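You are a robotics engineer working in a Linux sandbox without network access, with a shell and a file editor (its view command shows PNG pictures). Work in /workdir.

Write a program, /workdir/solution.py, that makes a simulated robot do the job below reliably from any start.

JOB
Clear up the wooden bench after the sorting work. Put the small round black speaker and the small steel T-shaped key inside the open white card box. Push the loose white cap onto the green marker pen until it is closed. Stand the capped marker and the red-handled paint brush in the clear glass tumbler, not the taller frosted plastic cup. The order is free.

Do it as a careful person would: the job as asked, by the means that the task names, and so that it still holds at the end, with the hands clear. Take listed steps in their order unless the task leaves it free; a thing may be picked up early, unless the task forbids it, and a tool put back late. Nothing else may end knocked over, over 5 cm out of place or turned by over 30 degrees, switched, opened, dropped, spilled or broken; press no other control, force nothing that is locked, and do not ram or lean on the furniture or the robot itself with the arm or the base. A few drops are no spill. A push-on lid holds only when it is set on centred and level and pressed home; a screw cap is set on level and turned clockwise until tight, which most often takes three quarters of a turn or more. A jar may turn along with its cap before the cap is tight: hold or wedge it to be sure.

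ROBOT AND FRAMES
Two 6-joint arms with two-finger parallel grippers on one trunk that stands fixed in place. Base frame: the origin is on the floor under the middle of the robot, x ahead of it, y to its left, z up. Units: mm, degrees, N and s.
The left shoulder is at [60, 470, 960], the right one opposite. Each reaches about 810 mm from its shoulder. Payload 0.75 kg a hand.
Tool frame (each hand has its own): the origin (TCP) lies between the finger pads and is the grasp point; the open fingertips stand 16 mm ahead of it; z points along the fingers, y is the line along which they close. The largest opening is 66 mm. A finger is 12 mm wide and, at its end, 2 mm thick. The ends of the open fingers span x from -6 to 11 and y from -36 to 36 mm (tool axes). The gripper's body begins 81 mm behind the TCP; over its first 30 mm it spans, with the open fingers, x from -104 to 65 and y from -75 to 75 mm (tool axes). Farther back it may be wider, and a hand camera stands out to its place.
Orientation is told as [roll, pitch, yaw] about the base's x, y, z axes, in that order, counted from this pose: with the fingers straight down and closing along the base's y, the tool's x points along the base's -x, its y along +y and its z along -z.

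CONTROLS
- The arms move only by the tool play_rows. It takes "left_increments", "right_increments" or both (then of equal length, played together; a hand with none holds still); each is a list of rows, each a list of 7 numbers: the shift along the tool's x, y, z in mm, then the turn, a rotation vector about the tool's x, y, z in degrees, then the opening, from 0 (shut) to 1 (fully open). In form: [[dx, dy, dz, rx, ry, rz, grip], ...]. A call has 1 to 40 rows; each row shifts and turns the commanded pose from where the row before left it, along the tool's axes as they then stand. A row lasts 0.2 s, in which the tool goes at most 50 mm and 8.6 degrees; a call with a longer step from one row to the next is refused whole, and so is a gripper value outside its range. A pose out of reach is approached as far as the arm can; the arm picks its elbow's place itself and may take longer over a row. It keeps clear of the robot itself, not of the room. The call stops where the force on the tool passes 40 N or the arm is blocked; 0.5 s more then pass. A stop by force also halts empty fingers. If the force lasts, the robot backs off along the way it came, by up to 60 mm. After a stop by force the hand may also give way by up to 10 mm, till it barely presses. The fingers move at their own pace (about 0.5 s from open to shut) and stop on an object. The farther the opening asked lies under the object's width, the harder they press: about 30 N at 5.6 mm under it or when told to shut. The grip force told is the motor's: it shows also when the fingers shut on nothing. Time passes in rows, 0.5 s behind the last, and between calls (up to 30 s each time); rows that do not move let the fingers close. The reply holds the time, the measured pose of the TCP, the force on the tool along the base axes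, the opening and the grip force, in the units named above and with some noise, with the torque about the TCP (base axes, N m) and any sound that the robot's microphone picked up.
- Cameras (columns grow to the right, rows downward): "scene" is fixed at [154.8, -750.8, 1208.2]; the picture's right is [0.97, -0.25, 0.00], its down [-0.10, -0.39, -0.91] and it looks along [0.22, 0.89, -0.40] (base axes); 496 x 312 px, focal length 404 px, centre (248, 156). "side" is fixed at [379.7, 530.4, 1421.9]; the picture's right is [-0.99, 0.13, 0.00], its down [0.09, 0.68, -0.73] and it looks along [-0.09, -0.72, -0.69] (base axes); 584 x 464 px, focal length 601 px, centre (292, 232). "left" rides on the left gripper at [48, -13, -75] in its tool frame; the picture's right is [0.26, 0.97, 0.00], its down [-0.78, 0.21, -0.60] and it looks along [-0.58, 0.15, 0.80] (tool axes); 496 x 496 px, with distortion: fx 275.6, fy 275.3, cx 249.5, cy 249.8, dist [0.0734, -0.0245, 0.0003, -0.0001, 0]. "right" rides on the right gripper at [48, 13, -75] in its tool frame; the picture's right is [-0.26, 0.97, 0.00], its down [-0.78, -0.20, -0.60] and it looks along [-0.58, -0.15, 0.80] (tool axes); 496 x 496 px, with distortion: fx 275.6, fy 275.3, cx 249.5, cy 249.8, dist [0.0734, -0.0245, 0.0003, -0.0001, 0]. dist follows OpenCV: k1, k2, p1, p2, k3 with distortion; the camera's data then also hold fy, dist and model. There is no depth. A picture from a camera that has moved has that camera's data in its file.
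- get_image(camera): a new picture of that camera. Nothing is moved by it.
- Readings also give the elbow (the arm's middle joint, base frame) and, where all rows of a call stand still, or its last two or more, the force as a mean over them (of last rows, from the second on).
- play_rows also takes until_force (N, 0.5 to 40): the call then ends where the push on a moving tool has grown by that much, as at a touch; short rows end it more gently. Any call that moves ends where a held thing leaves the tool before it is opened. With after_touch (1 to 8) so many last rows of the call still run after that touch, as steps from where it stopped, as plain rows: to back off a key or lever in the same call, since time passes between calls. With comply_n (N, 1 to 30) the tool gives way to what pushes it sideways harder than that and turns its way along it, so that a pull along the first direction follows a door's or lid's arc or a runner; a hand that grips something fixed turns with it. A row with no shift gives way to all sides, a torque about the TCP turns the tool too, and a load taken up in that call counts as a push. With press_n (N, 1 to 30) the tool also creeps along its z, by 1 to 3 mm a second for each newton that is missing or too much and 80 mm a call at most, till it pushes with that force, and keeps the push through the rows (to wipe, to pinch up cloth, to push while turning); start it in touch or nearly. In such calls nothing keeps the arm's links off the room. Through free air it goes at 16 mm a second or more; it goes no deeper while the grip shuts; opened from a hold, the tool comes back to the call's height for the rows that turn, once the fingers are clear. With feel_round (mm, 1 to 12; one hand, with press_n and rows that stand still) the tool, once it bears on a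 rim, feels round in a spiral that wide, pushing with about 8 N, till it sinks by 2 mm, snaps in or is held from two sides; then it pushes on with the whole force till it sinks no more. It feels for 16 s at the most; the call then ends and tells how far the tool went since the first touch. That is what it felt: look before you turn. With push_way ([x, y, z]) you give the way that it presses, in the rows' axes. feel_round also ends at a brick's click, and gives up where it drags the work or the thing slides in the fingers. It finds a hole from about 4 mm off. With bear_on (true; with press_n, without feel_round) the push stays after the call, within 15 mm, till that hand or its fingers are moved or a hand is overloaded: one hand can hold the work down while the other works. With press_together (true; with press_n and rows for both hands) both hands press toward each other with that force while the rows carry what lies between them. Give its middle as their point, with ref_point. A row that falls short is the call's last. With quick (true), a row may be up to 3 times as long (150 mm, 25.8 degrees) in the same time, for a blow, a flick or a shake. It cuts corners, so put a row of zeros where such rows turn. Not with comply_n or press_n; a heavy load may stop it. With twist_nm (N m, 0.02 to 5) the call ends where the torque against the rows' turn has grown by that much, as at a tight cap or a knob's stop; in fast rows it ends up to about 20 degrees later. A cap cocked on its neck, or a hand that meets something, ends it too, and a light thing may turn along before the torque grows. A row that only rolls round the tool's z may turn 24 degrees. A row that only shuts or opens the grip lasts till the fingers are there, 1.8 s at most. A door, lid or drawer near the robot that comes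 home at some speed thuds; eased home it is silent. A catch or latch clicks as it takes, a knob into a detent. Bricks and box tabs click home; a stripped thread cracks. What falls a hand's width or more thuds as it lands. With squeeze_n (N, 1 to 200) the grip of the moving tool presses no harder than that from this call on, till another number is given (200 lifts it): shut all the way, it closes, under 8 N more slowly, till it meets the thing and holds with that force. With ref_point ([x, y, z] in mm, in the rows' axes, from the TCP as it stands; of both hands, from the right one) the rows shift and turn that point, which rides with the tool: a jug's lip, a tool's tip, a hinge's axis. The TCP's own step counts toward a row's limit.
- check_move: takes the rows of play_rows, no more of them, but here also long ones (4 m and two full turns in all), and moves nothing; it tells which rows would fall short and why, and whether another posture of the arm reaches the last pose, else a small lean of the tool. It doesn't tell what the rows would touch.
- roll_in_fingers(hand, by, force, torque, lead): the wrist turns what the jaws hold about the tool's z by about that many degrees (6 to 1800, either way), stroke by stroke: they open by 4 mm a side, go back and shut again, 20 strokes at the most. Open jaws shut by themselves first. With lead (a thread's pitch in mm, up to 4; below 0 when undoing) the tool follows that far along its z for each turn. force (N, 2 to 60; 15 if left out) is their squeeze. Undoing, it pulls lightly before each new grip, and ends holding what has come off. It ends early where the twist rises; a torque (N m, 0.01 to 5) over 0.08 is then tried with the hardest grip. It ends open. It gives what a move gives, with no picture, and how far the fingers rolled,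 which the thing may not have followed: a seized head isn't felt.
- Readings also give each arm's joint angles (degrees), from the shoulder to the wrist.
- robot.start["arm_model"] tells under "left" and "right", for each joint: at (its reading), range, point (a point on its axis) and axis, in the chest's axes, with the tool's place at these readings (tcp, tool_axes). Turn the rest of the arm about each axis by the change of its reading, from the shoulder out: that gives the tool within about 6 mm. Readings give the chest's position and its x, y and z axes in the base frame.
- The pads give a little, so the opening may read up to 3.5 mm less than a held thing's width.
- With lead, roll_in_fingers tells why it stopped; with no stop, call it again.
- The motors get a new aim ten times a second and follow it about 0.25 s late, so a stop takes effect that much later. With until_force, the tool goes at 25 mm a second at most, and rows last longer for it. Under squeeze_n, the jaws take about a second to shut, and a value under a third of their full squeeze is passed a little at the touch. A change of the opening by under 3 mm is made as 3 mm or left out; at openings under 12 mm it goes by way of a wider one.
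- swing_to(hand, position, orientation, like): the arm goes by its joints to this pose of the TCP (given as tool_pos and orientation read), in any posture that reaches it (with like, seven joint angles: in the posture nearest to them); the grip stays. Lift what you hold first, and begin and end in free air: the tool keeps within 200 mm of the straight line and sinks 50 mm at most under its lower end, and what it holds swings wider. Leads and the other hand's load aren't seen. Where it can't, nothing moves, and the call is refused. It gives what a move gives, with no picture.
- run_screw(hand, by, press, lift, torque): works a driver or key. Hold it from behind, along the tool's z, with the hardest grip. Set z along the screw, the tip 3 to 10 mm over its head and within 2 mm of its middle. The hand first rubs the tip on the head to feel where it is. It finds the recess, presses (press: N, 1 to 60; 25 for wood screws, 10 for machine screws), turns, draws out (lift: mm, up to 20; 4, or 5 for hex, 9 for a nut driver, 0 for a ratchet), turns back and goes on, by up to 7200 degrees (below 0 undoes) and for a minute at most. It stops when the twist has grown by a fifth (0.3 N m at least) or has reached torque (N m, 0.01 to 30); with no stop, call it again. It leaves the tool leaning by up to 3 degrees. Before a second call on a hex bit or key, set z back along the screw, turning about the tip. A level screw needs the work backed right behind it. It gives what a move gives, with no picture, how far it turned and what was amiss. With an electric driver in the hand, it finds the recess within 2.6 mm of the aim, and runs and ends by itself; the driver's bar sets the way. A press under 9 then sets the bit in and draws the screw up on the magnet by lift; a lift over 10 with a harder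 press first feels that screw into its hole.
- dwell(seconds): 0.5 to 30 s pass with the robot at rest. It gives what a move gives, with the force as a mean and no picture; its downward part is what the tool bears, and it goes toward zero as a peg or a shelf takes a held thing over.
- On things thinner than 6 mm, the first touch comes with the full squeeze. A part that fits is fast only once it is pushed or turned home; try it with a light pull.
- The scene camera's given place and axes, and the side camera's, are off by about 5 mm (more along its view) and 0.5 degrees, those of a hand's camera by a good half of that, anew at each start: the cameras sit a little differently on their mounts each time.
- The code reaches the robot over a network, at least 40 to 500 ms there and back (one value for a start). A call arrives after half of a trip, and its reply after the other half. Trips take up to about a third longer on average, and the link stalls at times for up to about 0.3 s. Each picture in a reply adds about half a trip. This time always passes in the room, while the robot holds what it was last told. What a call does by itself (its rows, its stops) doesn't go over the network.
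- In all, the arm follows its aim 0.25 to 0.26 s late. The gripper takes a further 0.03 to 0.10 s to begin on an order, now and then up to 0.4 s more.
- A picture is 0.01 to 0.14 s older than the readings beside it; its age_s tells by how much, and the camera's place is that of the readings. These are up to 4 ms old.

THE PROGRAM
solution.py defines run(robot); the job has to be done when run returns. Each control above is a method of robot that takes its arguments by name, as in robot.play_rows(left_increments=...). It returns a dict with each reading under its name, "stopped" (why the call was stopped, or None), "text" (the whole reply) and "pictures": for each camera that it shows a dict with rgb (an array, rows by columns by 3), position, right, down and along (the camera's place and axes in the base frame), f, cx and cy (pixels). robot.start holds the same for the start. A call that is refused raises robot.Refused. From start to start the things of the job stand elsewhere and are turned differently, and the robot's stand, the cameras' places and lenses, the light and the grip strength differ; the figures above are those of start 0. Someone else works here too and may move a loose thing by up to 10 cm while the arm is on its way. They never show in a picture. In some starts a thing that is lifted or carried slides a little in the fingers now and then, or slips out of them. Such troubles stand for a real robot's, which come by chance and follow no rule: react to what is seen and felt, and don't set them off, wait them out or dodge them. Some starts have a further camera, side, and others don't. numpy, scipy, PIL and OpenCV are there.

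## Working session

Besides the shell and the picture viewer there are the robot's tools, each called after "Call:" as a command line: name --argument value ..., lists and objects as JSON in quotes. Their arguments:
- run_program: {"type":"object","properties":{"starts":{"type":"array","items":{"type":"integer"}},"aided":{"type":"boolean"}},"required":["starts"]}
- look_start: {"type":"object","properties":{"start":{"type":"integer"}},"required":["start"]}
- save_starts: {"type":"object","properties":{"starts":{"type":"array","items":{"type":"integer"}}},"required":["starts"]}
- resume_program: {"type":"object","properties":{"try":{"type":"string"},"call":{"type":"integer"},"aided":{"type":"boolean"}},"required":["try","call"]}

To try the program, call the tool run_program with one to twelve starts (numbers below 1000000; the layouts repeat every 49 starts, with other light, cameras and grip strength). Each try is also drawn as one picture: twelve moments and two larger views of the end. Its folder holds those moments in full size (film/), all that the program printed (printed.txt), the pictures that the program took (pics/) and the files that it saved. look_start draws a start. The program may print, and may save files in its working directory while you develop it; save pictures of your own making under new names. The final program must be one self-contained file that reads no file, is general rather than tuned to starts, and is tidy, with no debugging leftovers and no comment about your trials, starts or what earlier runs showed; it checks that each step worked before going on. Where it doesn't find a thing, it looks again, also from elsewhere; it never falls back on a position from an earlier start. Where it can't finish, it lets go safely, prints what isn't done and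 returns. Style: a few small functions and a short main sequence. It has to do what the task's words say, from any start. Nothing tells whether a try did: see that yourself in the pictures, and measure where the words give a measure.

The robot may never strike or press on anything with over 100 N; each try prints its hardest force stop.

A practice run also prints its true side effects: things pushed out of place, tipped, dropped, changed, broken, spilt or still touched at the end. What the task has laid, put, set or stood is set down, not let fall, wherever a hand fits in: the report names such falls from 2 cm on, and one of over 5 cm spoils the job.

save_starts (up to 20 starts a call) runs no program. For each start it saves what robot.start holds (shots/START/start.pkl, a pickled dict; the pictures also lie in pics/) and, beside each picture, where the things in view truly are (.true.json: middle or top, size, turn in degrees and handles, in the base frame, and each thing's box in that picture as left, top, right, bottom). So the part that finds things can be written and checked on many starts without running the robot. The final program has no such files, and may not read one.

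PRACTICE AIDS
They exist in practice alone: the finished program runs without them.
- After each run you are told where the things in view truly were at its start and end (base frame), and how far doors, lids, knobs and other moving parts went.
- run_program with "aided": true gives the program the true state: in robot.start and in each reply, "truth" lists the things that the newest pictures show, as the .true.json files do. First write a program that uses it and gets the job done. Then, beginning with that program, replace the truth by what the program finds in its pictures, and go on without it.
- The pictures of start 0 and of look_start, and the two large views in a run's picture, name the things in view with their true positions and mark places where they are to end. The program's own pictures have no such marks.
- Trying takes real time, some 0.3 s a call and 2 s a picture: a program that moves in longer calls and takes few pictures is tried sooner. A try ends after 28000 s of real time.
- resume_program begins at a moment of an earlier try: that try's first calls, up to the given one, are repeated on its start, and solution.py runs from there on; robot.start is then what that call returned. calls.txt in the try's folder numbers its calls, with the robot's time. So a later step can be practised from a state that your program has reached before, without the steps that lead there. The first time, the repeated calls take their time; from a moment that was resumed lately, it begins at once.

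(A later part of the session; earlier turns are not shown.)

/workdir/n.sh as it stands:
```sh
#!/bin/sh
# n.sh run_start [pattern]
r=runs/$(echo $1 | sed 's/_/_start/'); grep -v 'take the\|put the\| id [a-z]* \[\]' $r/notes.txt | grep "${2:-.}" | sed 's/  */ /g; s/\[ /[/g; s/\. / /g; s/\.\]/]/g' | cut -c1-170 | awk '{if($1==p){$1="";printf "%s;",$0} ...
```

```bash
cd /workdir; cat src/c_view.py src/d_things.py src/e_find.py
```

```text
# ---------------------------------------------------------------- pictures and self-calibration

TONE_AXES = np.float32([[1 / 3, 1 / 3, 1 / 3], [1, -1, 0], [0, -1, 1]]).T  # light, red, blue
CALIBRATION_SPREAD = np.array([1, 1, 1, 3, 3, 3, 3, 3, 3, 0.25, 0.25, 0.25, 2, 2, 2, 0.2, 0.2])


class View:
    """A hand camera's picture, placed by its arm's present calibration."""

    def __init__(self, arm, picture):
        self.arm, self.read_q = arm, arm.read_q
        self.rgb = np.ascontiguousarray(picture["rgb"])
        self.tones = cv2.GaussianBlur(np.log(self.rgb + np.float32(12)) @ TONE_AXES, (0, 0), 0.7)
        axes = np.column_stack([picture["right"], picture["down"], picture["along"]])
        read = pose(picture["position"] - arm.shoulder, Rotation.from_matrix(axes).as_matrix())
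        self.mount = inv(links(self.read_q)[2]) @ read
        self.focal = np.array([picture["f"], picture.get("fy", picture["f"])])
        self.centre = np.array([picture["cx"], picture["cy"]])
        self.dist = np.array(picture.get("dist", np.zeros(5)), float)
        self.place()
        own = fingers(arm.width + 1)
        own[:, 1] -= 0.06 * np.sign(own[:, 1]) * np.minimum(own[:, 2], 0)
        balls = np.vstack([moved(arm.tool, own), arm.other.as_obstacle()])
        self.balls = moved(inv(self.camera), balls)
        self.free = self.free_pixels(moved(inv(self.camera), np.vstack([balls, arm.load_balls(arm.q, 6)])))

    def camera_for(self, errors):
        tool = self.arm.base_for(errors) @ links(self.read_q + errors[:6])[2]
        return tool @ shift(errors[6:9]) @ self.mount @ turn(errors[9:12])

    def place(self):
        self.camera = self.camera_for(self.arm.errors)
        self.eye = self.camera[:3, 3]

    def free_pixels(self, balls):
        """A mask of the pixels that show none of these balls."""
        size = self.rgb.shape[1::-1]
        grid = np.stack(np.meshgrid(*(np.arange(0.5, n, 2) for n in size)), -1)
        rays = unit(np.c_[self.undistort(grid), np.ones(grid.size // 2)])
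        centres, radii = balls[:, :3], 1.15 * balls[:, 3:] + 1.5
        cones = centres / np.sqrt(np.maximum((centres ** 2).sum(1, keepdims=True) - radii ** 2, 1))
        clear = (np.float32(rays) @ np.float32(cones.T)).max(1) < 1
        return cv2.resize(clear.reshape(grid.shape[:2]).astype(np.uint8), size)

    def shows(self, points):
        """Whether each point is in the picture with nothing of the robot in front of it."""
        local = apply(inv(self.camera), points)
        centres, radii = self.balls[:, :3], self.balls[:, 3]
        along = unit(local) @ centres.T
        last = np.clip(along, 0, np.linalg.norm(local, axis=1, keepdims=True) - 3)
        hidden = ((centres ** 2).sum(1) - 2 * last * along + last ** 2 < radii ** 2).any(1)
        pixels = self.project(points)
        return ~hidden & ((pixels > 3) & (pixels < np.subtract(self.rgb.shape[1::-1], 4))).all(1)

    def project(self, points):
        """Pixels of these points; far outside the picture for those out of view."""
        local = apply(inv(self.camera), points)
        flat = local[..., :2] / np.maximum(local[..., 2:], 1e-3)
        r2 = np.minimum((flat ** 2).sum(-1, keepdims=True), 2.5)
        pixels = flat * (1 + self.dist[0] * r2 + self.dist[1] * r2 ** 2) * self.focal + self.centre
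        return np.clip(pixels, -2000, 2500)

    def sample(self, pixels):
        """The tones at these rows of pixels, and whether each is free."""
        pixels = pixels.astype(np.float32)
        return (cv2.remap(self.tones, pixels, None, cv2.INTER_LINEAR, borderMode=cv2.BORDER_REPLICATE),
                cv2.remap(self.free, pixels, None, cv2.INTER_NEAREST) > 0)

    def undistort(self, pixels):
        flat = (np.reshape(pixels, (-1, 1, 2)) - self.centre) / self.focal
        return cv2.undistortPoints(flat, np.eye(3), self.dist).reshape(-1, 2)


def features(view):
    grey = cv2.GaussianBlur(cv2.cvtColor(view.rgb, cv2.COLOR_RGB2GRAY), (0, 0), 0.7)
    mask = cv2.erode(view.free, np.ones((9, 9)))
    sift = cv2.SIFT_create(1200, contrastThreshold=0.012, enable_precise_upscale=True)
    points, marks = sift.detectAndCompute(grey, mask)
    if len(points) < 10:
        return np.zeros((2, 2)), np.zeros((2, 128), np.float32)
    return view.undistort([p.pt for p in points]), np.sqrt(marks / marks.sum(1, keepdims=True))


def matches(first, second):
    """Index pairs of the features that two pictures share."""
    apart = 1 - first[1] @ second[1].T
    best, two = apart.argmin(1), np.partition(apart, 1, axis=1)
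    mutual = apart.argmin(0)[best] == np.arange(len(best))
    found = np.nonzero(mutual & (two[:, 0] < 0.55 * two[:, 1]))[0]
    if len(found) >= 12:
        _, fits = cv2.findEssentialMat(first[0][found], second[0][best[found]], np.eye(3),
                                       cv2.RANSAC, 0.99, 0.005, 200)
        if fits is not None and fits.sum() >= 12:
            return np.column_stack([found, best[found]])[fits[:, 0] > 0]
    return np.zeros((0, 2), int)


def sightings(views):
    """For each sighting of a landmark in three or more views: view, landmark, image point."""
    found = [features(view) for view in views]
    first = np.cumsum([0] + [len(f[0]) for f in found])
    pairs = np.vstack([matches(found[i], found[j]) + first[[i, j]]
                       for i, j in itertools.combinations(range(len(views)), 2)])
    graph = sparse.coo_matrix((np.ones(len(pairs)), pairs.T), shape=(first[-1],) * 2)
    mark = sparse.csgraph.connected_components(graph, directed=False)[1]
    seen_in = np.repeat(np.arange(len(views)), np.diff(first))
    distinct = np.bincount(np.unique(np.column_stack([mark, seen_in]), axis=0)[:, 0])
    keep = ((distinct >= 3) & (distinct == np.bincount(mark)))[mark]
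    if keep.sum() < 200:
        raise Trouble("the hand cameras see too little to calibrate the arms")
    points = np.vstack([f[0] for f in found])
    return seen_in[keep], np.unique(mark[keep], return_inverse=True)[1], points[keep]


def summed(index, values):
    out = np.zeros((index.max() + 1,) + values.shape[1:])
    np.add.at(out, index, values)
    return out


def triangulate(cameras, mark, flat):
    rays = unit(np.einsum("nij,nj->ni", cameras[:, :3, :3], np.c_[flat, np.ones(len(flat))]))
    across = 1.001 * np.eye(3) - rays[:, :, None] * rays[:, None]
    aim = across @ (cameras[:, :3, 3] + 400 * rays)[..., None]
    return np.linalg.solve(summed(mark, across), summed(mark, aim))[..., 0]


def camera_motion(view, arms):
    """How the camera shifts and turns (own axes; mm, rad) with each calibration value."""
    out = np.zeros((6, len(arms), len(CALIBRATION_SPREAD)))
    for k, step in enumerate(np.eye(len(CALIBRATION_SPREAD)) * 0.01):
        change = inv(view.camera) @ view.camera_for(view.arm.errors + step)
        spin = (change - change.T)[[2, 0, 1], [1, 2, 0]] / 2
        out[:, arms.index(view.arm), k] = np.r_[change[:3, 3], spin] / 0.01
    return out.reshape(6, -1)


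def adjust(arms, views, seen_in, mark, flat, places, tolerance):
    """One robust Gauss-Newton step on the arms' errors and the landmarks; gives the misfits."""
    cameras = np.array([view.camera for view in views])[seen_in]
    local = np.einsum("nji,nj->ni", cameras[:, :3, :3], places[mark] - cameras[:, :3, 3])
    depth, focal = np.maximum(local[:, 2:], 30), views[0].focal[0]
    miss = (local[:, :2] / depth - flat) * focal
    size = np.where(local[:, 2] > 60, np.linalg.norm(miss, axis=1), 1e3)
    weight = (1 / np.hypot(tolerance, size))[:, None, None]
    by_local = np.concatenate([np.tile(np.eye(2), (len(flat), 1, 1)),
                               -(local[:, :2] / depth)[..., None]], 2) * (focal / depth)[..., None]
    by_local, miss = by_local * weight, miss[..., None] * weight
    by_place = by_local @ cameras[:, :3, :3].transpose(0, 2, 1)
    by_error = np.concatenate([-by_local, np.cross(by_local, local[:, None])], 2)
    by_error = by_error @ np.array([camera_motion(view, arms) for view in views])[seen_in]
    own = np.linalg.inv(summed(mark, by_place.transpose(0, 2, 1) @ by_place) + np.eye(3) / 150 ** 2)
    shared = summed(mark, by_place.transpose(0, 2, 1) @ by_error)
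    pull = summed(mark, by_place.transpose(0, 2, 1) @ miss)
    errors = np.concatenate([arm.errors for arm in arms])
    prior = np.tile(4 / CALIBRATION_SPREAD ** 2, len(arms))
    by_error, tied = by_error.reshape(-1, len(errors)), (own @ shared).reshape(-1, len(errors))
    normal = by_error.T @ by_error + np.diag(prior) - tied.T @ shared.reshape(tied.shape)
    step = -np.linalg.solve(normal, by_error.T @ miss.ravel() + prior * errors - tied.T @ pull.ravel())
    places -= (own @ (pull + (shared @ step)[..., None]))[..., 0]
    for arm, value in zip(arms, (errors + step).reshape(len(arms), -1)):
        arm.set_errors(value)
    for view in views:
        view.place()
    return size


def calibrate(arms, views):
    """Finds the joints' zero errors and the cameras' seats; gives the well-seen landmarks."""
    seen_in, mark, flat = sightings(views)
    for tolerances in ([30, 30, 15, 8, 4], [4, 2, 2, 1, 1, 0.7, 0.7, 0.7]):
        places = triangulate(np.array([view.camera for view in views])[seen_in], mark, flat)
        for tolerance in tolerances:
            misfit = adjust(arms, views, seen_in, mark, flat, places, tolerance)
    if np.median(misfit) > 1.2:
        raise Trouble("the arms' calibration does not fit the pictures")
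    rays = unit(places[mark] - np.array([view.eye for view in views])[seen_in])
    count = np.bincount(mark)
    parallax = 1 - np.linalg.norm(summed(mark, rays), axis=1) / count
    return places[(summed(mark, misfit) / count < 1) & (parallax > 0.004)]


# ---------------------------------------------------------------- the things' shapes

UPSIDE_DOWN, LYING = turn(X, 180), turn(X, 90)
ROUND = np.array([turn(Z, angle)[:2, 0] for angle in range(0, 360, 18)])
SQUARE = np.array([[1, 1], [-1, 1], [-1, -1], [1, -1]])
BEVELLED = np.array([[1, 0.5], [0.8, 1], [-0.8, 1], [-1, 0.5], [-1, -0.5], [-0.8, -1], [0.8, -1], [1, -0.5]])


class Part:
    """A cone or wedge along z between two half sizes; ink says how its outline shows."""

    def __init__(self, ink, low, high, size, top_size=None, ring=ROUND):
        self.ink = ink
        self.rings = np.array([np.c_[ring * half, np.full(len(ring), z)]
                               for z, half in ((low, size), (high, top_size or size))])
        self.corners = self.rings.reshape(-1, 3)

    def skin(self):
        """Points about 3 mm apart on the side walls."""
        def fill(a, b):
            return np.linspace(a, b, int(np.linalg.norm(a - b, axis=-1).max() / 3) + 2)
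        return fill(*fill(self.rings, np.roll(self.rings, 1, 1)).swapaxes(0, 1)).reshape(-1, 3)


class Thing:
    """A thing's shape and where it is: pose on the bench, or hold in the frame of a hand."""

    def __init__(self, name, parts, rests, turns=360):
        self.name, self.parts, self.turns = name, parts, turns
        self.pose = self.hold = self.last_pose = self.taken_from = None
        self.points = np.vstack([part.skin() for part in parts])
        self.half = np.ptp(self.points, axis=0) / 2
        self.centre = self.points.min(0) + self.half
        self.cells = np.rint(self.half / 2).astype(int) + 16
        empty = np.ones(2 * self.cells + 1, bool)
        empty[self.cell_of(self.points - self.centre)] = False
        self.distances = 2 * ndimage.distance_transform_edt(empty)
        self.samples = np.vstack([self.points[::len(self.points) // 60 + 1], *(part.corners for part in parts)])
        rests = [rest @ shift(-self.centre) for rest in rests]
        self.rests = [shift(0, 0, -apply(rest, self.points)[:, 2].min()) @ rest for rest in rests]

    @property
    def middle(self):
        return apply(self.pose, self.centre)

    def foot(self, at):
        """The middle of the thing's lowest part in this pose, at the height of its lowest point."""
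        points = apply(at, self.points)
        lowest = points[:, 2].min()
        return np.r_[points[points[:, 2] < lowest + 16, :2].mean(0), lowest]

    def cell_of(self, offsets):
        return tuple((np.minimum(np.maximum(offsets / 2, -self.cells), self.cells) + self.cells + 0.5).astype(int).T)

    def distance(self, points):
        """How far each point is from the surface, by a table of 2 mm cells around it."""
        offsets = (points - self.pose[:3, 3]) @ self.pose[:3, :3] - self.centre
        beyond = np.maximum(np.abs(offsets) - self.half, 0)
        return np.maximum(self.distances[self.cell_of(offsets)], np.sqrt(np.einsum("ij,ij->i", beyond, beyond)))

    def width(self, along):
        return 2 * self.points[np.abs(self.points[:, 2] - along) < 2, 0].max()


class Vessel(Thing):
    """A thing that takes others in, with the height of its floor.

    inner: a square one's half length and half width, a round one's radius at the floor and the rim.
    """

    def __init__(self, name, parts, turns, floor, inner):
        super().__init__(name, parts, [UPRIGHT], turns)
        self.floor, self.rim, self.inner = floor, self.points[:, 2].max(), np.array(inner)

    def room_left(self, points):
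        """The least distance of these points, in the vessel's frame, from its walls; below 0 outside."""
        if self.turns:
            return (self.inner - np.abs(points[:, :2])).min()
        return (np.interp(points[:, 2], [self.floor, self.rim], self.inner) - np.hypot(*points.T[:2])).min()

    def holds(self, thing):
        if self.pose is None or thing.pose is None:
            return False
        return self.room_left(thing.foot(inv(self.pose) @ thing.pose)[None]) > -2


def make_things():
    barrel = [Part("green", -53.5, -41.5, 8.5), Part("pale", -41.5, 16, 8.5), Part("green", 16, 30.5, 8.5)]
    stations = [(-84, 1.6), (-74, 6.5), (-60, 9.1), (-44, 9.4), (-18, 6.8), (-3, 8.5), (9, 14.6), (14.6, 14.6)]
    handle = [Part("red", low, high, (a, 4), (b, 4), SQUARE) for (low, a), (high, b) in zip(stations, stations[1:])]
    return [
        Thing("marker", barrel + [Part("pale", 33.5, 47.5, 5.4, 3.8), Part("green", 47.5, 54.5, 1.8, 0.9)], [LYING]),
        Thing("brush", handle + [Part("pale", 14.6, 47.4, (15.7, 6.5), ring=BEVELLED),
                                 Part("dark", 47.4, 84, (15.7, 5.5), (18.5, 5), BEVELLED)], [LYING]),
        Vessel("box", [Part("pale", 0, 58.4, (56.3, 36.5), ring=SQUARE),
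                       Part("light line", 58.3, 58.3, (55.8, 35.6), ring=SQUARE)], 180, 2, (55, 35)),
        Vessel("tumbler", [Part(None, 0, 92, 29, 37), Part("dark line", 92, 92, 39)], 0, 15, (27, 37)),
        Thing("cup", [Part("pale", 0, 126, 41, 29), Part(None, 126, 126.1, 29, 1)], [UPRIGHT], 0),
        Thing("speaker", [Part("dark", 0, 9, 10.5), Part("dark", 9, 12, 11, 20),
                          Part("dark", 12, 15, 20)], [UPRIGHT, UPSIDE_DOWN], 0),
        Thing("cap", [Part("pale", 0, 36, 8.5), Part("hole", 0, 0, 5.5)], [UPRIGHT, LYING]),
        Thing("key", [Part("steel", -30.5, -6.5, 1.7), Part("steel", -6.5, 24, 2.6, ring=SQUARE),
                      Part("dark", 24, 30, (12.4, 2.7), ring=SQUARE)], [LYING]),
        Thing("capped marker", barrel + [Part("pale", 33.5, 69.5, 8.5)], [LYING])]


# ---------------------------------------------------------------- fitting a shape to pictures

def edge_strength(ink, tones):
    """How much the rows of tones, from inside to outside, look like this ink's edge at each place."""
    inner, outer = np.roll(tones, 3, 1), np.roll(tones, -3, 1)
    if ink.endswith("line"):
        ridge = (tones - (np.roll(inner, 2, 1) + np.roll(outer, -2, 1)) / 2)[..., 0]
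        strength = ridge * (2.5 if ink == "light line" else -2.5)
    elif ink == "pale":
        strength = np.linalg.norm((inner - outer) * [1, 2.5, 2.5], axis=-1) - 0.08
    else:
        strength = (inner - outer) @ {"dark": -X, "hole": -X, "steel": [-1.5, -2, 2], "red": Y, "green": -Y}[ink]
    return np.maximum(strength / (np.abs(strength) + 0.25), -0.1)


def outline(thing, at, view):
    """For each part: its ink, points on its visible outline and their normals in the picture."""
    hulls = []
    for part in thing.parts:
        if part.ink:
            corners = apply(at, part.corners)
            pixels = view.project(corners)
            order = cv2.convexHull(pixels.astype(np.float32), returnPoints=False)[:, 0]
            sides = np.roll(pixels[order], -1, 0) - pixels[order]
            depth = np.linalg.norm(corners.mean(0) - view.eye)
            hulls.append((part.ink, corners[order], pixels[order], sides, depth))
    for ink, corners, pixels, sides, depth in hulls:
        run = np.r_[0, np.cumsum(np.linalg.norm(sides, axis=1))]
        steps = np.interp(np.arange(1, run[-1], max(3, run[-1] / 70)), run, np.arange(len(run)))
        side, share = steps.astype(int), steps[:, None] % 1
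        points = corners[side] * (1 - share) + np.roll(corners, -1, 0)[side] * share
        normals = unit(sides[side, ::-1] * [1, -1])
        outside = view.project(points) + 0.7 * normals
        shown = np.ones(len(points), bool)
        for its_ink, _, its_pixels, its_sides, its_depth in hulls:
            if its_pixels is not pixels and "line" not in ink + its_ink and (its_ink == ink or its_depth < depth):
                shown &= ((outside[:, None] - its_pixels) * its_sides[:, ::-1] * [1, -1]).sum(-1).max(1) > 0
        if shown.any():
            yield ink, points[shown], normals[shown]


def edge_evidence(thing, at, views, frame, reach):
    """For each outline point: the edge's strength along its normal, and its run with a change of pose."""
    rows, runs, inks, total = [], [], [], 1
    offsets = np.arange(-reach - 3, reach + 3.1, 0.5)
    for view in views:
        for ink, points, normals in outline(thing, at, view):
            pixels = view.project(points)
            tones = view.sample(pixels[:, None] + offsets[:, None] * normals[:, None])[0]
            seen = view.shows(points)
            slope = np.stack([((view.project(points + 0.1 * way) - pixels) * normals).sum(1) * 10
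                              for way in frame[:3, :3].T], 1)
            rows.append(edge_strength(ink, tones)[seen, 6:-6])
            runs.append(np.c_[slope, np.radians(np.cross(apply(inv(frame), points), slope))][seen])
            inks += [ink] * seen.sum()
            total += len(seen)
    return rows, runs, np.array(inks), len(inks) / total


def fit(thing, guess, views, frame, spread):
    """Shifts and turns the guess, along frame's axes by about spread, onto the edges in the views.

    Gives the pose, and the share of its outline that lies on an edge, for the worst shown ink.
    """
    for scale in (1, 0.3, 0.1):
        reach = int(np.clip(30 * scale, 3, 30))
        rows, runs, inks, seen = edge_evidence(thing, guess, views, frame, reach)
        if len(inks) < 12 or seen < 0.15:
            return guess, 0.0
        rows, runs, best = np.vstack(rows), np.vstack(runs), np.zeros(6)
        for step in np.outer([1, 0.5, 0.25, 0.1], spread) * scale:
            blur = np.sqrt(np.mean((runs * step) ** 2) * 6) / 2
            smooth = ndimage.gaussian_filter1d(rows, blur + 0.01, axis=1, mode="constant")
            trials = np.vstack([best, best + step * RANDOM.normal(size=(400, 6))])
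            places = np.clip(np.rint(2 * (trials @ runs.T + reach)), 0, 4 * reach).astype(int)
            found = smooth[np.arange(len(rows)), places]
            choice = np.argmax(found.mean(1) - 0.003 * ((trials / np.add(spread, 1e-6)) ** 2).sum(1))
            best = trials[choice]
        guess = frame @ shift(best[:3]) @ turn(best[3:]) @ inv(frame) @ guess
    peaks = (rows > 0.22) & (rows >= 0.92 * ndimage.maximum_filter1d(rows, 7, axis=1))
    slack = max(1, round(np.median(np.linalg.norm(runs[:, :3], axis=1))))
    support = ndimage.maximum_filter1d(peaks, 2 * slack + 1, axis=1)[np.arange(len(rows)), places[choice]]
    return guess, min(support[inks == ink].mean() for ink in set(inks) if np.mean(inks == ink) > 0.12)


def fit_on_bench(thing, guess, views, spread, tipping=0):
    middle = apply(guess, thing.centre)
    return fit(thing, guess, views, shift(middle), [spread, spread, tipping, tipping, tipping, 1.5 * spread])


# ---------------------------------------------------------------- searching the bench

CELL = 2
GRID = np.stack(np.meshgrid(np.arange(-80.0, 440, CELL), np.arange(-500.0, 500, CELL), [0.0],
                            indexing="ij"), -1)[:, :, 0]


class Chart:
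    """What some views show of the bench, as seen from straight above."""

    def __init__(self, views, wall):
        self.views, self.wall, self.levels = views, wall, {}

    def tones(self, height):
        """The views' median tones, less the wood's, in a level plane; nan where none sees it."""
        if height not in self.levels:
            layers = [np.full(GRID.shape, np.nan, np.float32)]
            for view in self.views:
                tones, free = view.sample(view.project(GRID + height * Z))
                free &= np.linalg.norm(GRID - view.eye, axis=-1) < 2 * view.eye[2]
                wood = free & (GRID[..., 0] > 0) & (GRID[..., 0] < self.wall)
                if wood.sum() > 500:
                    layers.append(np.where(free[..., None], tones - np.median(tones[wood], 0), np.nan))
            middle = np.isfinite(layers).sum(0, keepdims=True) // 2
            self.levels[height] = np.take_along_axis(np.sort(layers, 0), middle, 0)[0]
        return self.levels[height]

    def ink(self, ink, height):
        """How much, from 0 to 1, each cell shows this ink on something of that height."""
        if ink.endswith("line") or ink == "steel":
            light = np.nan_to_num(self.tones(height if height > 20 else 5)[..., 0])
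            thin = cv2.MORPH_TOPHAT if ink == "light line" else cv2.MORPH_BLACKHAT
            return np.clip(4 * cv2.morphologyEx(light, thin, np.ones((5, 5))), 0, 1)
        amounts = []
        for level in (5, min(height, 58) if height > 20 else 5):
            light, red, blue = np.moveaxis(np.nan_to_num(self.tones(level)), -1, 0)
            amounts.append({"dark": (-light - 0.1) / 0.55, "red": red / 0.7, "green": -red / 0.7,
                            "pale": np.minimum((blue - red) / 0.18, 1.5 + 2 * light)}[ink])
        return np.clip(np.minimum(*amounts), 0, 1)

    def wood(self):
        light, red, blue = np.moveaxis(self.tones(5), -1, 0)
        return (red > -0.09) & (red < 0.25) & (blue > -0.09) & (blue < 0.1) & (light > -0.9)

    def edges(self):
        """The turn of the wood's strip, and the places of its front and back edge."""
        cells = GRID[self.wood() & (np.abs(GRID[..., 1]) < 350)]
        found = []
        for angle in np.arange(-12, 12, 0.25):
            counts, places = np.histogram(cells @ turn(Z, angle)[:3, 0], np.arange(-121, 480, CELL))
            rise = np.convolve(counts, [1] * 5 + [-1] * 5, "same")
            front = np.argmax(rise * (places[:-1] < 30))
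            back = np.argmin(rise * (places[:-1] > self.wall - 40))
            found.append((rise[front] - rise[back], angle, places[front], places[back]))
        return max(found)[1:]

    def candidates(self, thing, rest, count=6):
        """The poses in this rest at which the chart looks most like the thing."""
        height = round(apply(rest, thing.points)[:, 2].max())
        maps = {part.ink: self.ink(part.ink, height) for part in thing.parts if part.ink not in (None, "hole")}
        spins = [turn(Z, angle) @ rest for angle in range(0, max(thing.turns, 1), 10)]
        scores = np.array([[cv2.filter2D(shown, -1, stencil(thing, at, ink)) for ink, shown in maps.items()]
                           for at in spins])
        scores = (scores.mean(1) + scores.min(1)) / 2
        best = np.where((GRID[..., 0] > -8) & (GRID[..., 0] < self.wall - 5) & (np.abs(GRID[..., 1]) < 440), scores.max(0), 0)
        for _ in range(count):
            cell = np.unravel_index(best.argmax(), best.shape)
            if best[cell] > 0.1:
                yield shift(GRID[cell]) @ spins[scores[:, cell[0], cell[1]].argmax()], best[cell]
            best[np.linalg.norm(GRID - GRID[cell], axis=-1) < 25] = 0


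def stencil(thing, at, ink):
    """A filter that answers with 1 to the top view of this ink's parts and to nothing around them."""
    half = int(np.abs(apply(at, thing.points)[:, :2]).max() / CELL) + 5
    inside = np.zeros((2 * half + 1,) * 2, np.uint8)
    for part in thing.parts:
        if part.ink == ink:
            hull = cv2.convexHull((16 * (apply(at, part.corners)[:, 1::-1] / CELL + half)).astype(np.int32))
            if ink.endswith("line"):
                cv2.polylines(inside, [hull], True, 255, 1, cv2.LINE_AA, 4)
            else:
                cv2.fillConvexPoly(inside, hull, 255, cv2.LINE_8, 4)
    around = cv2.dilate(inside, np.ones((9, 9))) - cv2.dilate(inside, np.ones((3, 3)))
    return inside / inside.sum() - 1.5 * around / around.sum()


def best_views(views, thing, at):
    """The few views that show this pose fully and from nearest."""
    points = apply(at, thing.samples)
    worth = [view.shows(points).mean() ** 3 / np.linalg.norm(view.eye - points[0])
             for view in views]
    return [views[k] for k in np.argsort(worth)[-5:]]
```

```bash
cd /workdir; export OMP_NUM_THREADS=1; cat dev/slips.py | head -40; grep -h "slipped" runs/0*/notes.txt /dev/null | head -0; for r in runs/0*; do if [ -f $r/notes.txt ]; then n=$(grep TROUBLE $r/notes.txt | cut -c1-80 | tr '\n' ';'); echo "$(basename $r): $n"; fi; done | tail -45; ls runs/020_start25
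```

```text
import pickle,glob,sys,os
for d in sorted(glob.glob('runs/%s*/log.pkl'%(sys.argv[1] if len(sys.argv)>1 else ''))):
    try: L=pickle.load(open(d,'rb'))
    except Exception as e: continue
    last={}
    for i,(n,k,o,*_) in enumerate(L):
        if n!='play_rows': continue
        if o.get('stopped') and 'left the tool' in o['stopped']:
            h='left' if 'left hand' in o['stopped'] else 'right'
            print(d[5:-8],i,o['stopped'][:32],'of',len(k[h+'_increments']),'z',o[h+'_tool_pos'][2],'width before',last.get(h),'t',o['clock'],o.get('heard'))
        for h in('left','right'): last[h]=(o[h+'_width'],o[h+'_gripper_force'],o[h+'_tool_pos'][2])
015_start0: 
015_start2: 
015_start4: 
016_start10: 
016_start2: 
016_start5: 
016_start6: 
016_start8: 
016_start9: 
017_start1: 
017_start11: 
017_start12: 
017_start2: 
017_start3: 
017_start7: 
018_start1: 75 TROUBLE the fingers missed the key;88 TROUBLE the key was not where it had been seen;
018_start11: 223 TROUBLE the brush is not to be seen;257 TROUBLE the brush is not to be seen;293 TROUBLE the brush is not to be seen;329 TROUBLE the brush is not to be seen;365 TROUBLE the brush is not to be seen;401 TROUBLE the brush is not to be seen;
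018_start2: 231 TROUBLE the brush is not to be seen;265 TROUBLE the brush is not to be seen;299 TROUBLE the brush is not to be seen;333 TROUBLE the brush is not to be seen;367 TROUBLE the brush is not to be seen;401 TROUBLE the brush is not to be seen;
018_start7: 79 TROUBLE the fingers missed the key;94 TROUBLE the key was not where it had been seen;107 TROUBLE no way to put the key in the box;221 TROUBLE the cap did not snap home;317 TROUBLE the brush is not to be seen;349 TROUBLE the brush is not to be seen;381 TROUBLE the brush is not to be seen;413 TROUBLE the brush is not to be seen;445 TROUBLE the brush is not to be seen;477 TROUBLE the brush is not to be seen;
019_start13: 178 TROUBLE the brush slipped out of the left hand;
019_start14: 
019_start15: 72 TROUBLE the fingers missed the key;85 TROUBLE the key was not where it had been seen;
019_start16: 
019_start17: 194 TROUBLE the brush slipped out of the left hand;212 TROUBLE the brush slipped out of the left hand;281 TROUBLE the tumbler was not where it had been seen;328 TROUBLE the brush is not to be seen;368 TROUBLE the brush is not to be seen;
019_start19: 
020_start18: 
020_start20: 98 TROUBLE the fingers missed the speaker;111 TROUBLE the speaker was not where it had been seen;
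020_start21: 
020_start22: 172 TROUBLE the brush was not where it had been seen;
020_start23: 
020_start25: 78 TROUBLE the key slipped out of the right hand;
021_start26: 235 TROUBLE the brush is not to be seen;
021_start27: 74 TROUBLE the fingers missed the key;87 TROUBLE the key was not where it had been seen;178 TROUBLE the cap did not snap home;208 TROUBLE the cap did not snap home;239 TROUBLE the cap did not snap home;
021_start28: 
021_start29: 
021_start30: 
021_start31: 
021_start32: 
021_start33: 
cal.pkl
calls.txt
film
film.png
log.pkl
notes.txt
pics
printed.txt
solution.py
things.pkl
```

```bash
cd /workdir; ./n.sh 020_25 | cut -c1-1500; cat dev/t_in.py; cat dev/multi.py
```

```text
 |67 id marker [0.54, 0.31]; id brush [0.64]; id box [0.29]; id tumbler [0.58]; id cup [0.07, 0.04]; id speaker [0.84]; id cap [0.65]; id key [0.27]; |69 look key 0.97 [0.2 0.2]; |74 at [-1.2 -0.3 -0 ]; |75 width 4.7 5.2; |77 load key 0.74 [2.2 4.2] 30; |78 TROUBLE the key slipped out of the right hand; |80 look box 0.98 [1.4 0.8]; inside key 0.49 [7 17 -5] 83; |82 look speaker 1.0 [0.5 1.7]; |85 at [-0.5 0.5 1.3]; |86 width 35.6 40.0; |88 load speaker 0.95 [2.3 3.8] 2; |90 look box 0.89 [0.3 0.2]; load speaker 0.99 [1.6 0.5] 2; |92 put [0.6 1.2 3.3]; |93 put [0.7 0.3 -0.3]; |94 put [-1.9 -2.1 -2 ]; |95 look box 1.0 [0.1 0 ]; |99 look box 0.97 [0.4 0 ]; inside speaker 1.0 [-18 -11 -2] 16; |101 look marker 0.99 [0.1 0.3]; |105 at [-0 -0.1 0.9]; |106 width 15.5 17.0; |108 load marker 0.96 [1.3 0.8] 2; |111 look cap 0.94 [0.1 1.4]; |115 at [-0.2 -1.4 0.6]; |116 width 17.7 17.0; |118 load cap 0.99 [1.5 0.4] 2; bring the hands together [76 77 106 100 60 31 -13] 9.8; |123 load marker 0.85 [2.1 1.8] 2; across 0.89 1.4; load cap 0.96 [1.4 0.7] 2; across 0.81 1.6; |126 load marker 0.89 [1.5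 0.7] 2; across 0.65 0.8; load cap 0.91 [1.1 0.6] 2; across 1.0 0.9; |137 enter [-15, -16, -15, -12, -11, -8, -5, -4, -3, -1, 4, 5] [1 -1.2]; |142 press snap 10.0/12.5/19/12/ 12.5/12.6/21/10/ 15.0/12.6/16/15/ 17.5/12.6/21/16/ 20.0/13.9/27/16/snap [0.5 0.1 13.9] 31.7 15.5 17.7; |149 look tumbler 0.89 [0.7 1.8]; load capped marker 0.95 [1 0.7] 2; |151 put [-0.2 -0.8 2.3]; |152 put [-0.3 -1.3 0.5]; |15
exec(open('dev/off.py').read())
def note(*a): pass
ims=[]
for r in sys.argv[1:]:
    run='runs/'+r.replace('_','_start');N=[l.split() for l in open(run+'/notes.txt')]
    cin=[int(l[0]) for l in N if l[1:3]==['inside','brush']][0];cl=[int(l[0]) for l in N if l[1:3]==['load','brush']]
    room=getroom(run,cin+1);L=pickle.load(open(run+'/log.pkl','rb'));T=pickle.load(open(run+'/things.pkl','rb'))
    for t in room.things: t.pose=T[t.name][0]
    th,ve=room['brush'],room['tumbler'];V={v.call:v for v in room.survey};arm=V[cl[0]].arm
    g=[int(l[0]) for l in N if l[1]=='width' and l[3]=='31.4'][-1];arm.read(L[g][2]);th.hold=inv(arm.tool)@th.pose;arm.load=th
    arm.read(L[cl[-1]-1][2]);th.hold=inv(arm.tool)@fit_load(arm,V[cl[-1]])
    p=[int(l[0]) for l in N if l[1]=='put' and l[2][0]=='[' and int(l[0])<cin][-1];arm.read(L[p][2]);th.last_pose=arm.held_at
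    views=[V[c] for c in sorted(V) if c<=cin][-2:]
    for v in views: is_there(room,ve,v)
    o=[]
    for rep in range(2):
        t0=time.time();guesses=[settled(th,ve,s) for s in np.linspace(2,20,40)]
        at,su=max((fit(th,gu,views,shift(apply(gu,th.centre)),[4,4,2,6,6,8]) for gu in guesses),key=lambda p:p[1])
        for _ in range(int(os.environ.get('R',0))):
            at,su=max([(at,su),fit(th,at,views,at,[3,3,3,4,4,15])],key=lambda p:p[1])
        o.append((round(float(su),2),th.foot(inv(ve.pose)@at).round().tolist(),round(time.time()-t0)))
    print(r,o,flush=True);ims+=[draw(v,[(th,at,(0,255,0))]) for v in views]
sheet('v/p%s.png'%os.environ.get('R',''),ims,4,330)
exec(open('dev/off.py').read())
ims=[]
for a in sys.argv[1:]:
    run,cs=a.split(':');L=pickle.load(open('runs/'+run.replace('_','_start')+'/log.pkl','rb'))
    for c0 in cs.split(','):
        r=list(map(int,c0.split('-')))
        for i in range(r[0],min(r[-1]+1,len(L))):
            for c,p in L[i][2].get('pictures',{}).items():
                if p['rgb'] is None: continue
                im=p['rgb'][:,:,::-1].copy();cv2.putText(im,'%s %d %s'%(run,i,c),(5,20),0,.7,(0,255,255),2);ims.append(im)
sheet('v/p.png',ims,min(len(ims),3 if len(ims)<10 else 4),None if len(ims)<10 else 400)
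```

```bash
cd /workdir; export OMP_NUM_THREADS=1; python3 dev/slips.py; cat dev/off.py; cat runs/020_start25/printed.txt | tail -20; grep -h "load key" runs/02*/notes.txt runs/019*/notes.txt
```

```text
017_start12 176 stopped in row 33 (left hand): t of 34 z 953.6 width before (14.4, 26.9, 807.2) t 537.8 None
019_start13 178 stopped in row 8 (left hand): th of 9 z 799.0 width before (29.6, 32.6, 753.8) t 536.0 None
019_start17 194 stopped in row 8 (left hand): th of 8 z 911.9 width before (29.7, 27.6, 1039.6) t 532.0 None
019_start17 212 stopped in row 9 (left hand): th of 9 z 801.5 width before (29.7, 27.8, 754.2) t 566.4 None
020_start25 78 stopped in row 22 (right hand):  of 27 z 850.0 width before (4.7, 31.8, 802.9) t 267.5 None
import re,sys,pickle,time,glob;sys.path.insert(0,"/workdir")
exec(''.join(open(f).read() for f in sorted(glob.glob('src/*.py'))))
np.set_printoptions(linewidth=200,suppress=True,precision=2)
class FakeRobot:
    def __init__(s,start): s.start=start
def load(run,upto=None):
    L=pickle.load(open(run+'/log.pkl','rb'));r=FakeRobot(L[0][2]);arms={h:Arm(r,h) for h in('left','right')};V=[];arms['left'].other=arms['right'];arms['right'].other=arms['left']
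    for i,(n,k,o,*_) in enumerate(L[:upto]):
        if 'left_tool_pos' in o:
            for a in arms.values(): a.read(o)
        for c,p in o.get('pictures',{}).items():
            if c in arms: V.append(View(arms[c],p));V[-1].call=i
    return list(arms.values()),V
def ortho(v,F,w,h,k,gam=1,step=10):
    u,t=np.meshgrid(np.arange(w[0],w[1],1/k),np.arange(h[0],h[1],1/k))
    px=v.project(apply(F,np.stack([u,t,0*u],-1))).astype('f4')
    im=cv2.remap(v.rgb,px[...,0],px[...,1],cv2.INTER_CUBIC)[:,:,::-1];im=(255*(im/255)**gam).astype('u1').copy();o=im.copy()
    for x in range(-300,300,step):
        cv2.line(o,(int((x-w[0])*k),0),(int((x-w[0])*k),2000),(0,255,255) if x%50==0 else (255,255,0),1)
        cv2.line(o,(0,int((x-h[0])*k)),(2000,int((x-h[0])*k)),(0,255,255) if x%50==0 else (255,255,0),1)
    im=cv2.addWeighted(im,.75,o,.25,0)
    for x in range(-300,300,2*step):
        cv2.putText(im,str(x),(int((x-w[0])*k),10),0,.35,(0,0,255),1);cv2.putText(im,str(x),(0,int((x-h[0])*k)),0,.35,(0,0,255),1)
    return im
def sheet(name,ims,n,S=None):
    if S: ims=[cv2.resize(i,None,fx=S/max(i.shape[:2]),fy=S/max(i.shape[:2]),interpolation=cv2.INTER_AREA) for i in ims]
    h=max(i.shape[0] for i in ims);w=max(i.shape[1] for i in ims)
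    ims=[np.pad(i,((0,h-i.shape[0]),(0,w-i.shape[1]),(0,0))) for i in ims]
    while len(ims)%n: ims.append(ims[0]*0)
    cv2.imwrite(name,np.vstack([np.hstack(ims[i:i+n]) for i in range(0,len(ims),n)]))
import os
def getroom(run,upto=None,fresh=False):
    arms,V=load(run,upto);room=Room(arms[0].robot);room.arms=arms;room.survey=V[2:]
    f=run+'/cal.pkl'
    if os.path.exists(f) and not fresh:
        st,er,room.wall=pickle.load(open(f,'rb'))
        for a,e in zip(arms,er): a.stand=st;a.set_errors(e)
        for v in V: v.place()
    else:
        measure_bench(room);pickle.dump((arms[0].stand,[a.errors for a in arms],room.wall),open(f,'wb'))
    return room
def draw(v,items,box=None,k=2.5,gam=.7):
    im=cv2.resize((255*(v.rgb[:,:,::-1]/255)**gam).astype('u1'),None,fx=k,fy=k,interpolation=cv2.INTER_CUBIC);P=[]
    for th,at,c in items:
        for ink,p,n in outline(th,at,v):
            px=v.project(p);P.append(px)
            for x,s in zip(px,v.shows(p)): cv2.circle(im,tuple(np.rint((x+.5)*k-.5).astype(int)),1,c if s else (255,0,0),-1)
    P=np.clip(np.vstack(P),0,495);c=(P.min(0)+P.max(0))/2;h=box or max(np.ptp(P,axis=0).max()/2+15,40)
    c=np.clip(c,h,496-h) if h<248 else np.array([248,248]);a=(np.maximum(c-h,0)*k).astype(int);b=((c+h)*k).astype(int)
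    return im[a[1]:b[1],a[0]:b[0]]
78 TROUBLE the key slipped out of the right hand
79 load key 0.7 [1.2 9. ] 30
81 load key 0.73 [1.3 2.1] 30
78 load key 0.9 [1.1 0.4] 2
80 load key 0.89 [0.4 2.1] 2
74 load key 0.91 [1.  2.9] 2
77 load key 0.84 [1.8 3.2] 2
75 load key 0.81 [5.  0.6] 2
78 load key 0.7 [4.2 8.6] 30
76 load key 0.67 [3.7 4.4] 30
78 load key 0.67 [3.  4.2] 30
77 load key 0.74 [2.2 4.2] 30
76 load key 0.9 [3.  1.7] 2
79 load key 0.87 [3.5 1.1] 2
95 load key 0.67 [1.1 5. ] 30
97 load key 0.52 [4.6 4.2] 30
80 load key 0.86 [4.8 2. ] 2
83 load key 0.37 [10.8 26.3] 30
86 load key 0.77 [ 9.2 26.6] 22
79 load key 0.82 [0.8 1.2] 2
81 load key 0.59 [2.  6.1] 30
75 load key 0.89 [2.1 3.3] 2
77 load key 0.87 [1.5 2.2] 2
76 load key 0.78 [3.4 4.7] 9
78 load key 0.64 [8.5 8.6] 30
81 load key 0.67 [1.8 4.3] 30
77 load key 0.9 [0.7 0.4] 2
79 load key 0.93 [1.  0.4] 2
74 load key 0.7 [2.3 6.6] 30
77 load key 0.69 [3.9 0.9] 30
76 load key 0.85 [1.3 3.7] 2
78 load key 0.91 [1.9 1.3] 2
77 load key 0.9 [1.4 1.3] 2
79 load key 0.86 [0.6 2.7] 2
93 load key 0.66 [1.9 7.5] 30
95 load key 0.6 [4.2 5.8] 30
77 load key 0.91 [1.4 3.8] 2
80 load key 0.76 [3.4 8. ] 13
77 load key 0.64 [2.8 0.8] 30
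79 load key 0.62 [1.3 8.5] 30
77 load key 0.86 [2.4 3.5] 2
79 load key 0.83 [0.7 0.6] 2
```

```bash
cd /workdir; for r in runs/01[789]* runs/02*; do grep " press " $r/notes.txt | awk -v r=$(basename $r) '{n=0; for(i=1;i<=NF;i++) if($i ~ /\//){n=i}; printf "%s %s last=%s grip=%s w=%s %s\n", r, $3, $n, $(NF-2), $(NF-1), $NF}' | cut -c1-110; done; grep " press " runs/021_start27/notes.txt | cut -c1-330
```

```text
018_start1 snap last=17.5/12.9/18/20/snap grip=32.7 w=15.5 15.5
018_start11 snap last=17.5/13.1/19/16/snap grip=33.2 w=15.6 16.0
018_start2 snap last=17.5/13.5/21/18/snap grip=33.3 w=15.4 15.7
018_start7 snap last=15.0/11.8/18/13/snap grip=32.9 w=15.4 17.6
019_start13 snap last=17.5/14.4/16/15/snap grip=32.9 w=15.5 17.6
019_start14 snap last=17.5/13.6/19/15/snap grip=32.7 w=15.6 15.6
019_start15 snap last=20.0/14.0/25/19/snap grip=31.8 w=15.6 15.6
019_start16 snap last=15.0/14.9/18/13/snap grip=33.2 w=15.6 15.6
019_start17 snap last=15.0/12.8/26/15/snap grip=27.6 w=15.6 17.6
019_start19 snap last=20.0/13.1/33/17/snap grip=32.8 w=15.6 16.0
020_start18 snap last=15.0/12.9/19/15/snap grip=23.3 w=13.4 16.0
020_start20 snap last=15.0/13.6/17/14/snap grip=33.0 w=15.6 15.6
020_start21 snap last=17.5/13.7/16/17/snap grip=28.9 w=15.6 16.0
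020_start22 snap last=15.0/15.1/15/16/snap grip=24.6 w=15.6 17.9
020_start23 snap last=15.0/13.5/13/13/snap grip=33.0 w=15.5 15.6
020_start25 snap last=20.0/13.9/27/16/snap grip=31.7 w=15.5 17.7
021_start26 snap last=12.5/12.9/24/14/snap grip=32.9 w=15.5 17.4
021_start27 10.0/11.6/20/10/ last=22.5/21.3/25/25/ grip=27.1 w=15.6 15.6
021_start27 10.0/12.9/8/16/ last=30.0/21.9/30/25/ grip=27.1 w=15.6 15.6
021_start27 10.0/12.0/14/12/ last=27.5/18.1/29/27/ grip=27.2 w=15.6 15.6
021_start27 snap last=22.5/13.4/23/20/snap grip=27.1 w=15.6 15.8
021_start28 snap last=22.5/15.3/21/24/snap grip=33.4 w=15.6 17.7
021_start29 snap last=17.5/12.2/19/14/snap grip=32.6 w=15.6 16.0
021_start30 snap last=15.0/13.9/22/13/snap grip=33.3 w=15.4 16.8
021_start31 snap last=20.0/13.5/25/22/snap grip=33.1 w=15.5 15.8
021_start32 snap last=15.0/13.9/14/10/snap grip=33.0 w=15.4 15.7
021_start33 snap last=20.0/12.7/21/20/snap grip=31.3 w=15.5 15.9
176 press  10.0/11.6/20/10/ 12.5/12.2/21/16/ 15.0/12.2/23/16/ 17.5/14.2/24/22/ 20.0/16.7/23/20/ 22.5/21.3/25/25/ [-1.   1.  21.3] 27.1 15.6 15.6
206 press  10.0/12.9/8/16/ 12.5/12.9/10/15/ 15.0/13.0/9/18/ 17.5/13.1/13/17/ 20.0/13.3/19/21/ 22.5/15.6/21/21/ 25.0/16.1/31/26/ 27.5/17.0/28/26/ 30.0/21.9/30/25/ [ 1.9 -1.  21.9] 27.1 15.6 15.6
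237 press  10.0/12.0/14/12/ 12.5/12.1/21/12/ 15.0/12.1/19/16/ 17.5/12.2/26/20/ 20.0/12.3/31/27/ 22.5/12.9/25/25/ 25.0/14.8/27/29/ 27.5/18.1/29/27/ [-1.9  0.1 18.1] 27.2 15.6 15.6
329 press snap 10.0/11.3/11/8/ 12.5/11.5/10/10/ 15.0/11.7/15/13/ 17.5/11.9/24/16/ 20.0/12.2/24/18/ 22.5/13.4/23/20/snap [-0.9  0.8 13.4] 27.1 15.6 15.8
```

```bash
cd /workdir; grep -v "take the\|put the" runs/021_start27/notes.txt | awk '$1>150 && $1<335' | grep "load\|enter\|TROUBLE\|width" | cut -c1-110 | tr '\n' ';' | sed 's/  */ /g'; echo; grep -n "press_n\|press_together" -l old/* dev/* 2>/dev/null | head
```

```text
151 load marker 0.84 [1.9 2.9] 2;151 load cap 0.95 [0.9 1.7] 2;154 load marker 0.89 [1.2 0.6] 2;154 load cap 0.94 [0.9 0.5] 2;170 enter [-17, -17, -18, -14, -13, -13, -10, -6, -6, -3, -2, -1, 0, 0, 0, 0, 11] [-0.2 0.2];178 TROUBLE the cap did not snap home;184 load marker 0.85 [0.6 0.3] 2;184 load cap 0.96 [9.4 1.7] 4;187 load marker 0.86 [1.3 0.5] 2;187 load cap 0.91 [1.3 0.9] 2;197 enter [-14, -14, -13, -10, -9, -9, -6, -1, -1, 2, 6] [ 0. -0.4];208 TROUBLE the cap did not snap home;214 load marker 0.82 [7.1 0.3] 3;214 load cap 0.97 [2.5 1.8] 2;217 load marker 0.88 [0.1 0.6] 2;217 load cap 0.91 [0.9 0.2] 2;229 enter [-16, -16, -16, -13, -9, -10, -6, -4, -4, -2, -1, 3, 6] [-1. -0.7];239 TROUBLE the cap did not snap home;289 width 15.6 17.0;291 load marker 0.98 [1. 1.] 2;302 width 15.8 17.0;304 load cap 0.82 [1. 1.] 2;309 load marker 0.89 [2.4 2. ] 2;309 load cap 0.96 [0.5 1. ] 2;312 load marker 0.83 [0.5 0.5] 2;312 load cap 0.96 [0.8 1.3] 2;323 enter [-19, -19, -19, -15, -14, -14, -11, -7, -6, -3, 1, 6] [-0.8 0.8];
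```

```bash
cd /workdir; export OMP_NUM_THREADS=1; python3 dev/multi.py 021_27:158-160,178-186,208-216,239-246 && python3 -c "
import cv2;print(cv2.imread('v/p.png').shape)"
```

```text
(992, 1488, 3)
```

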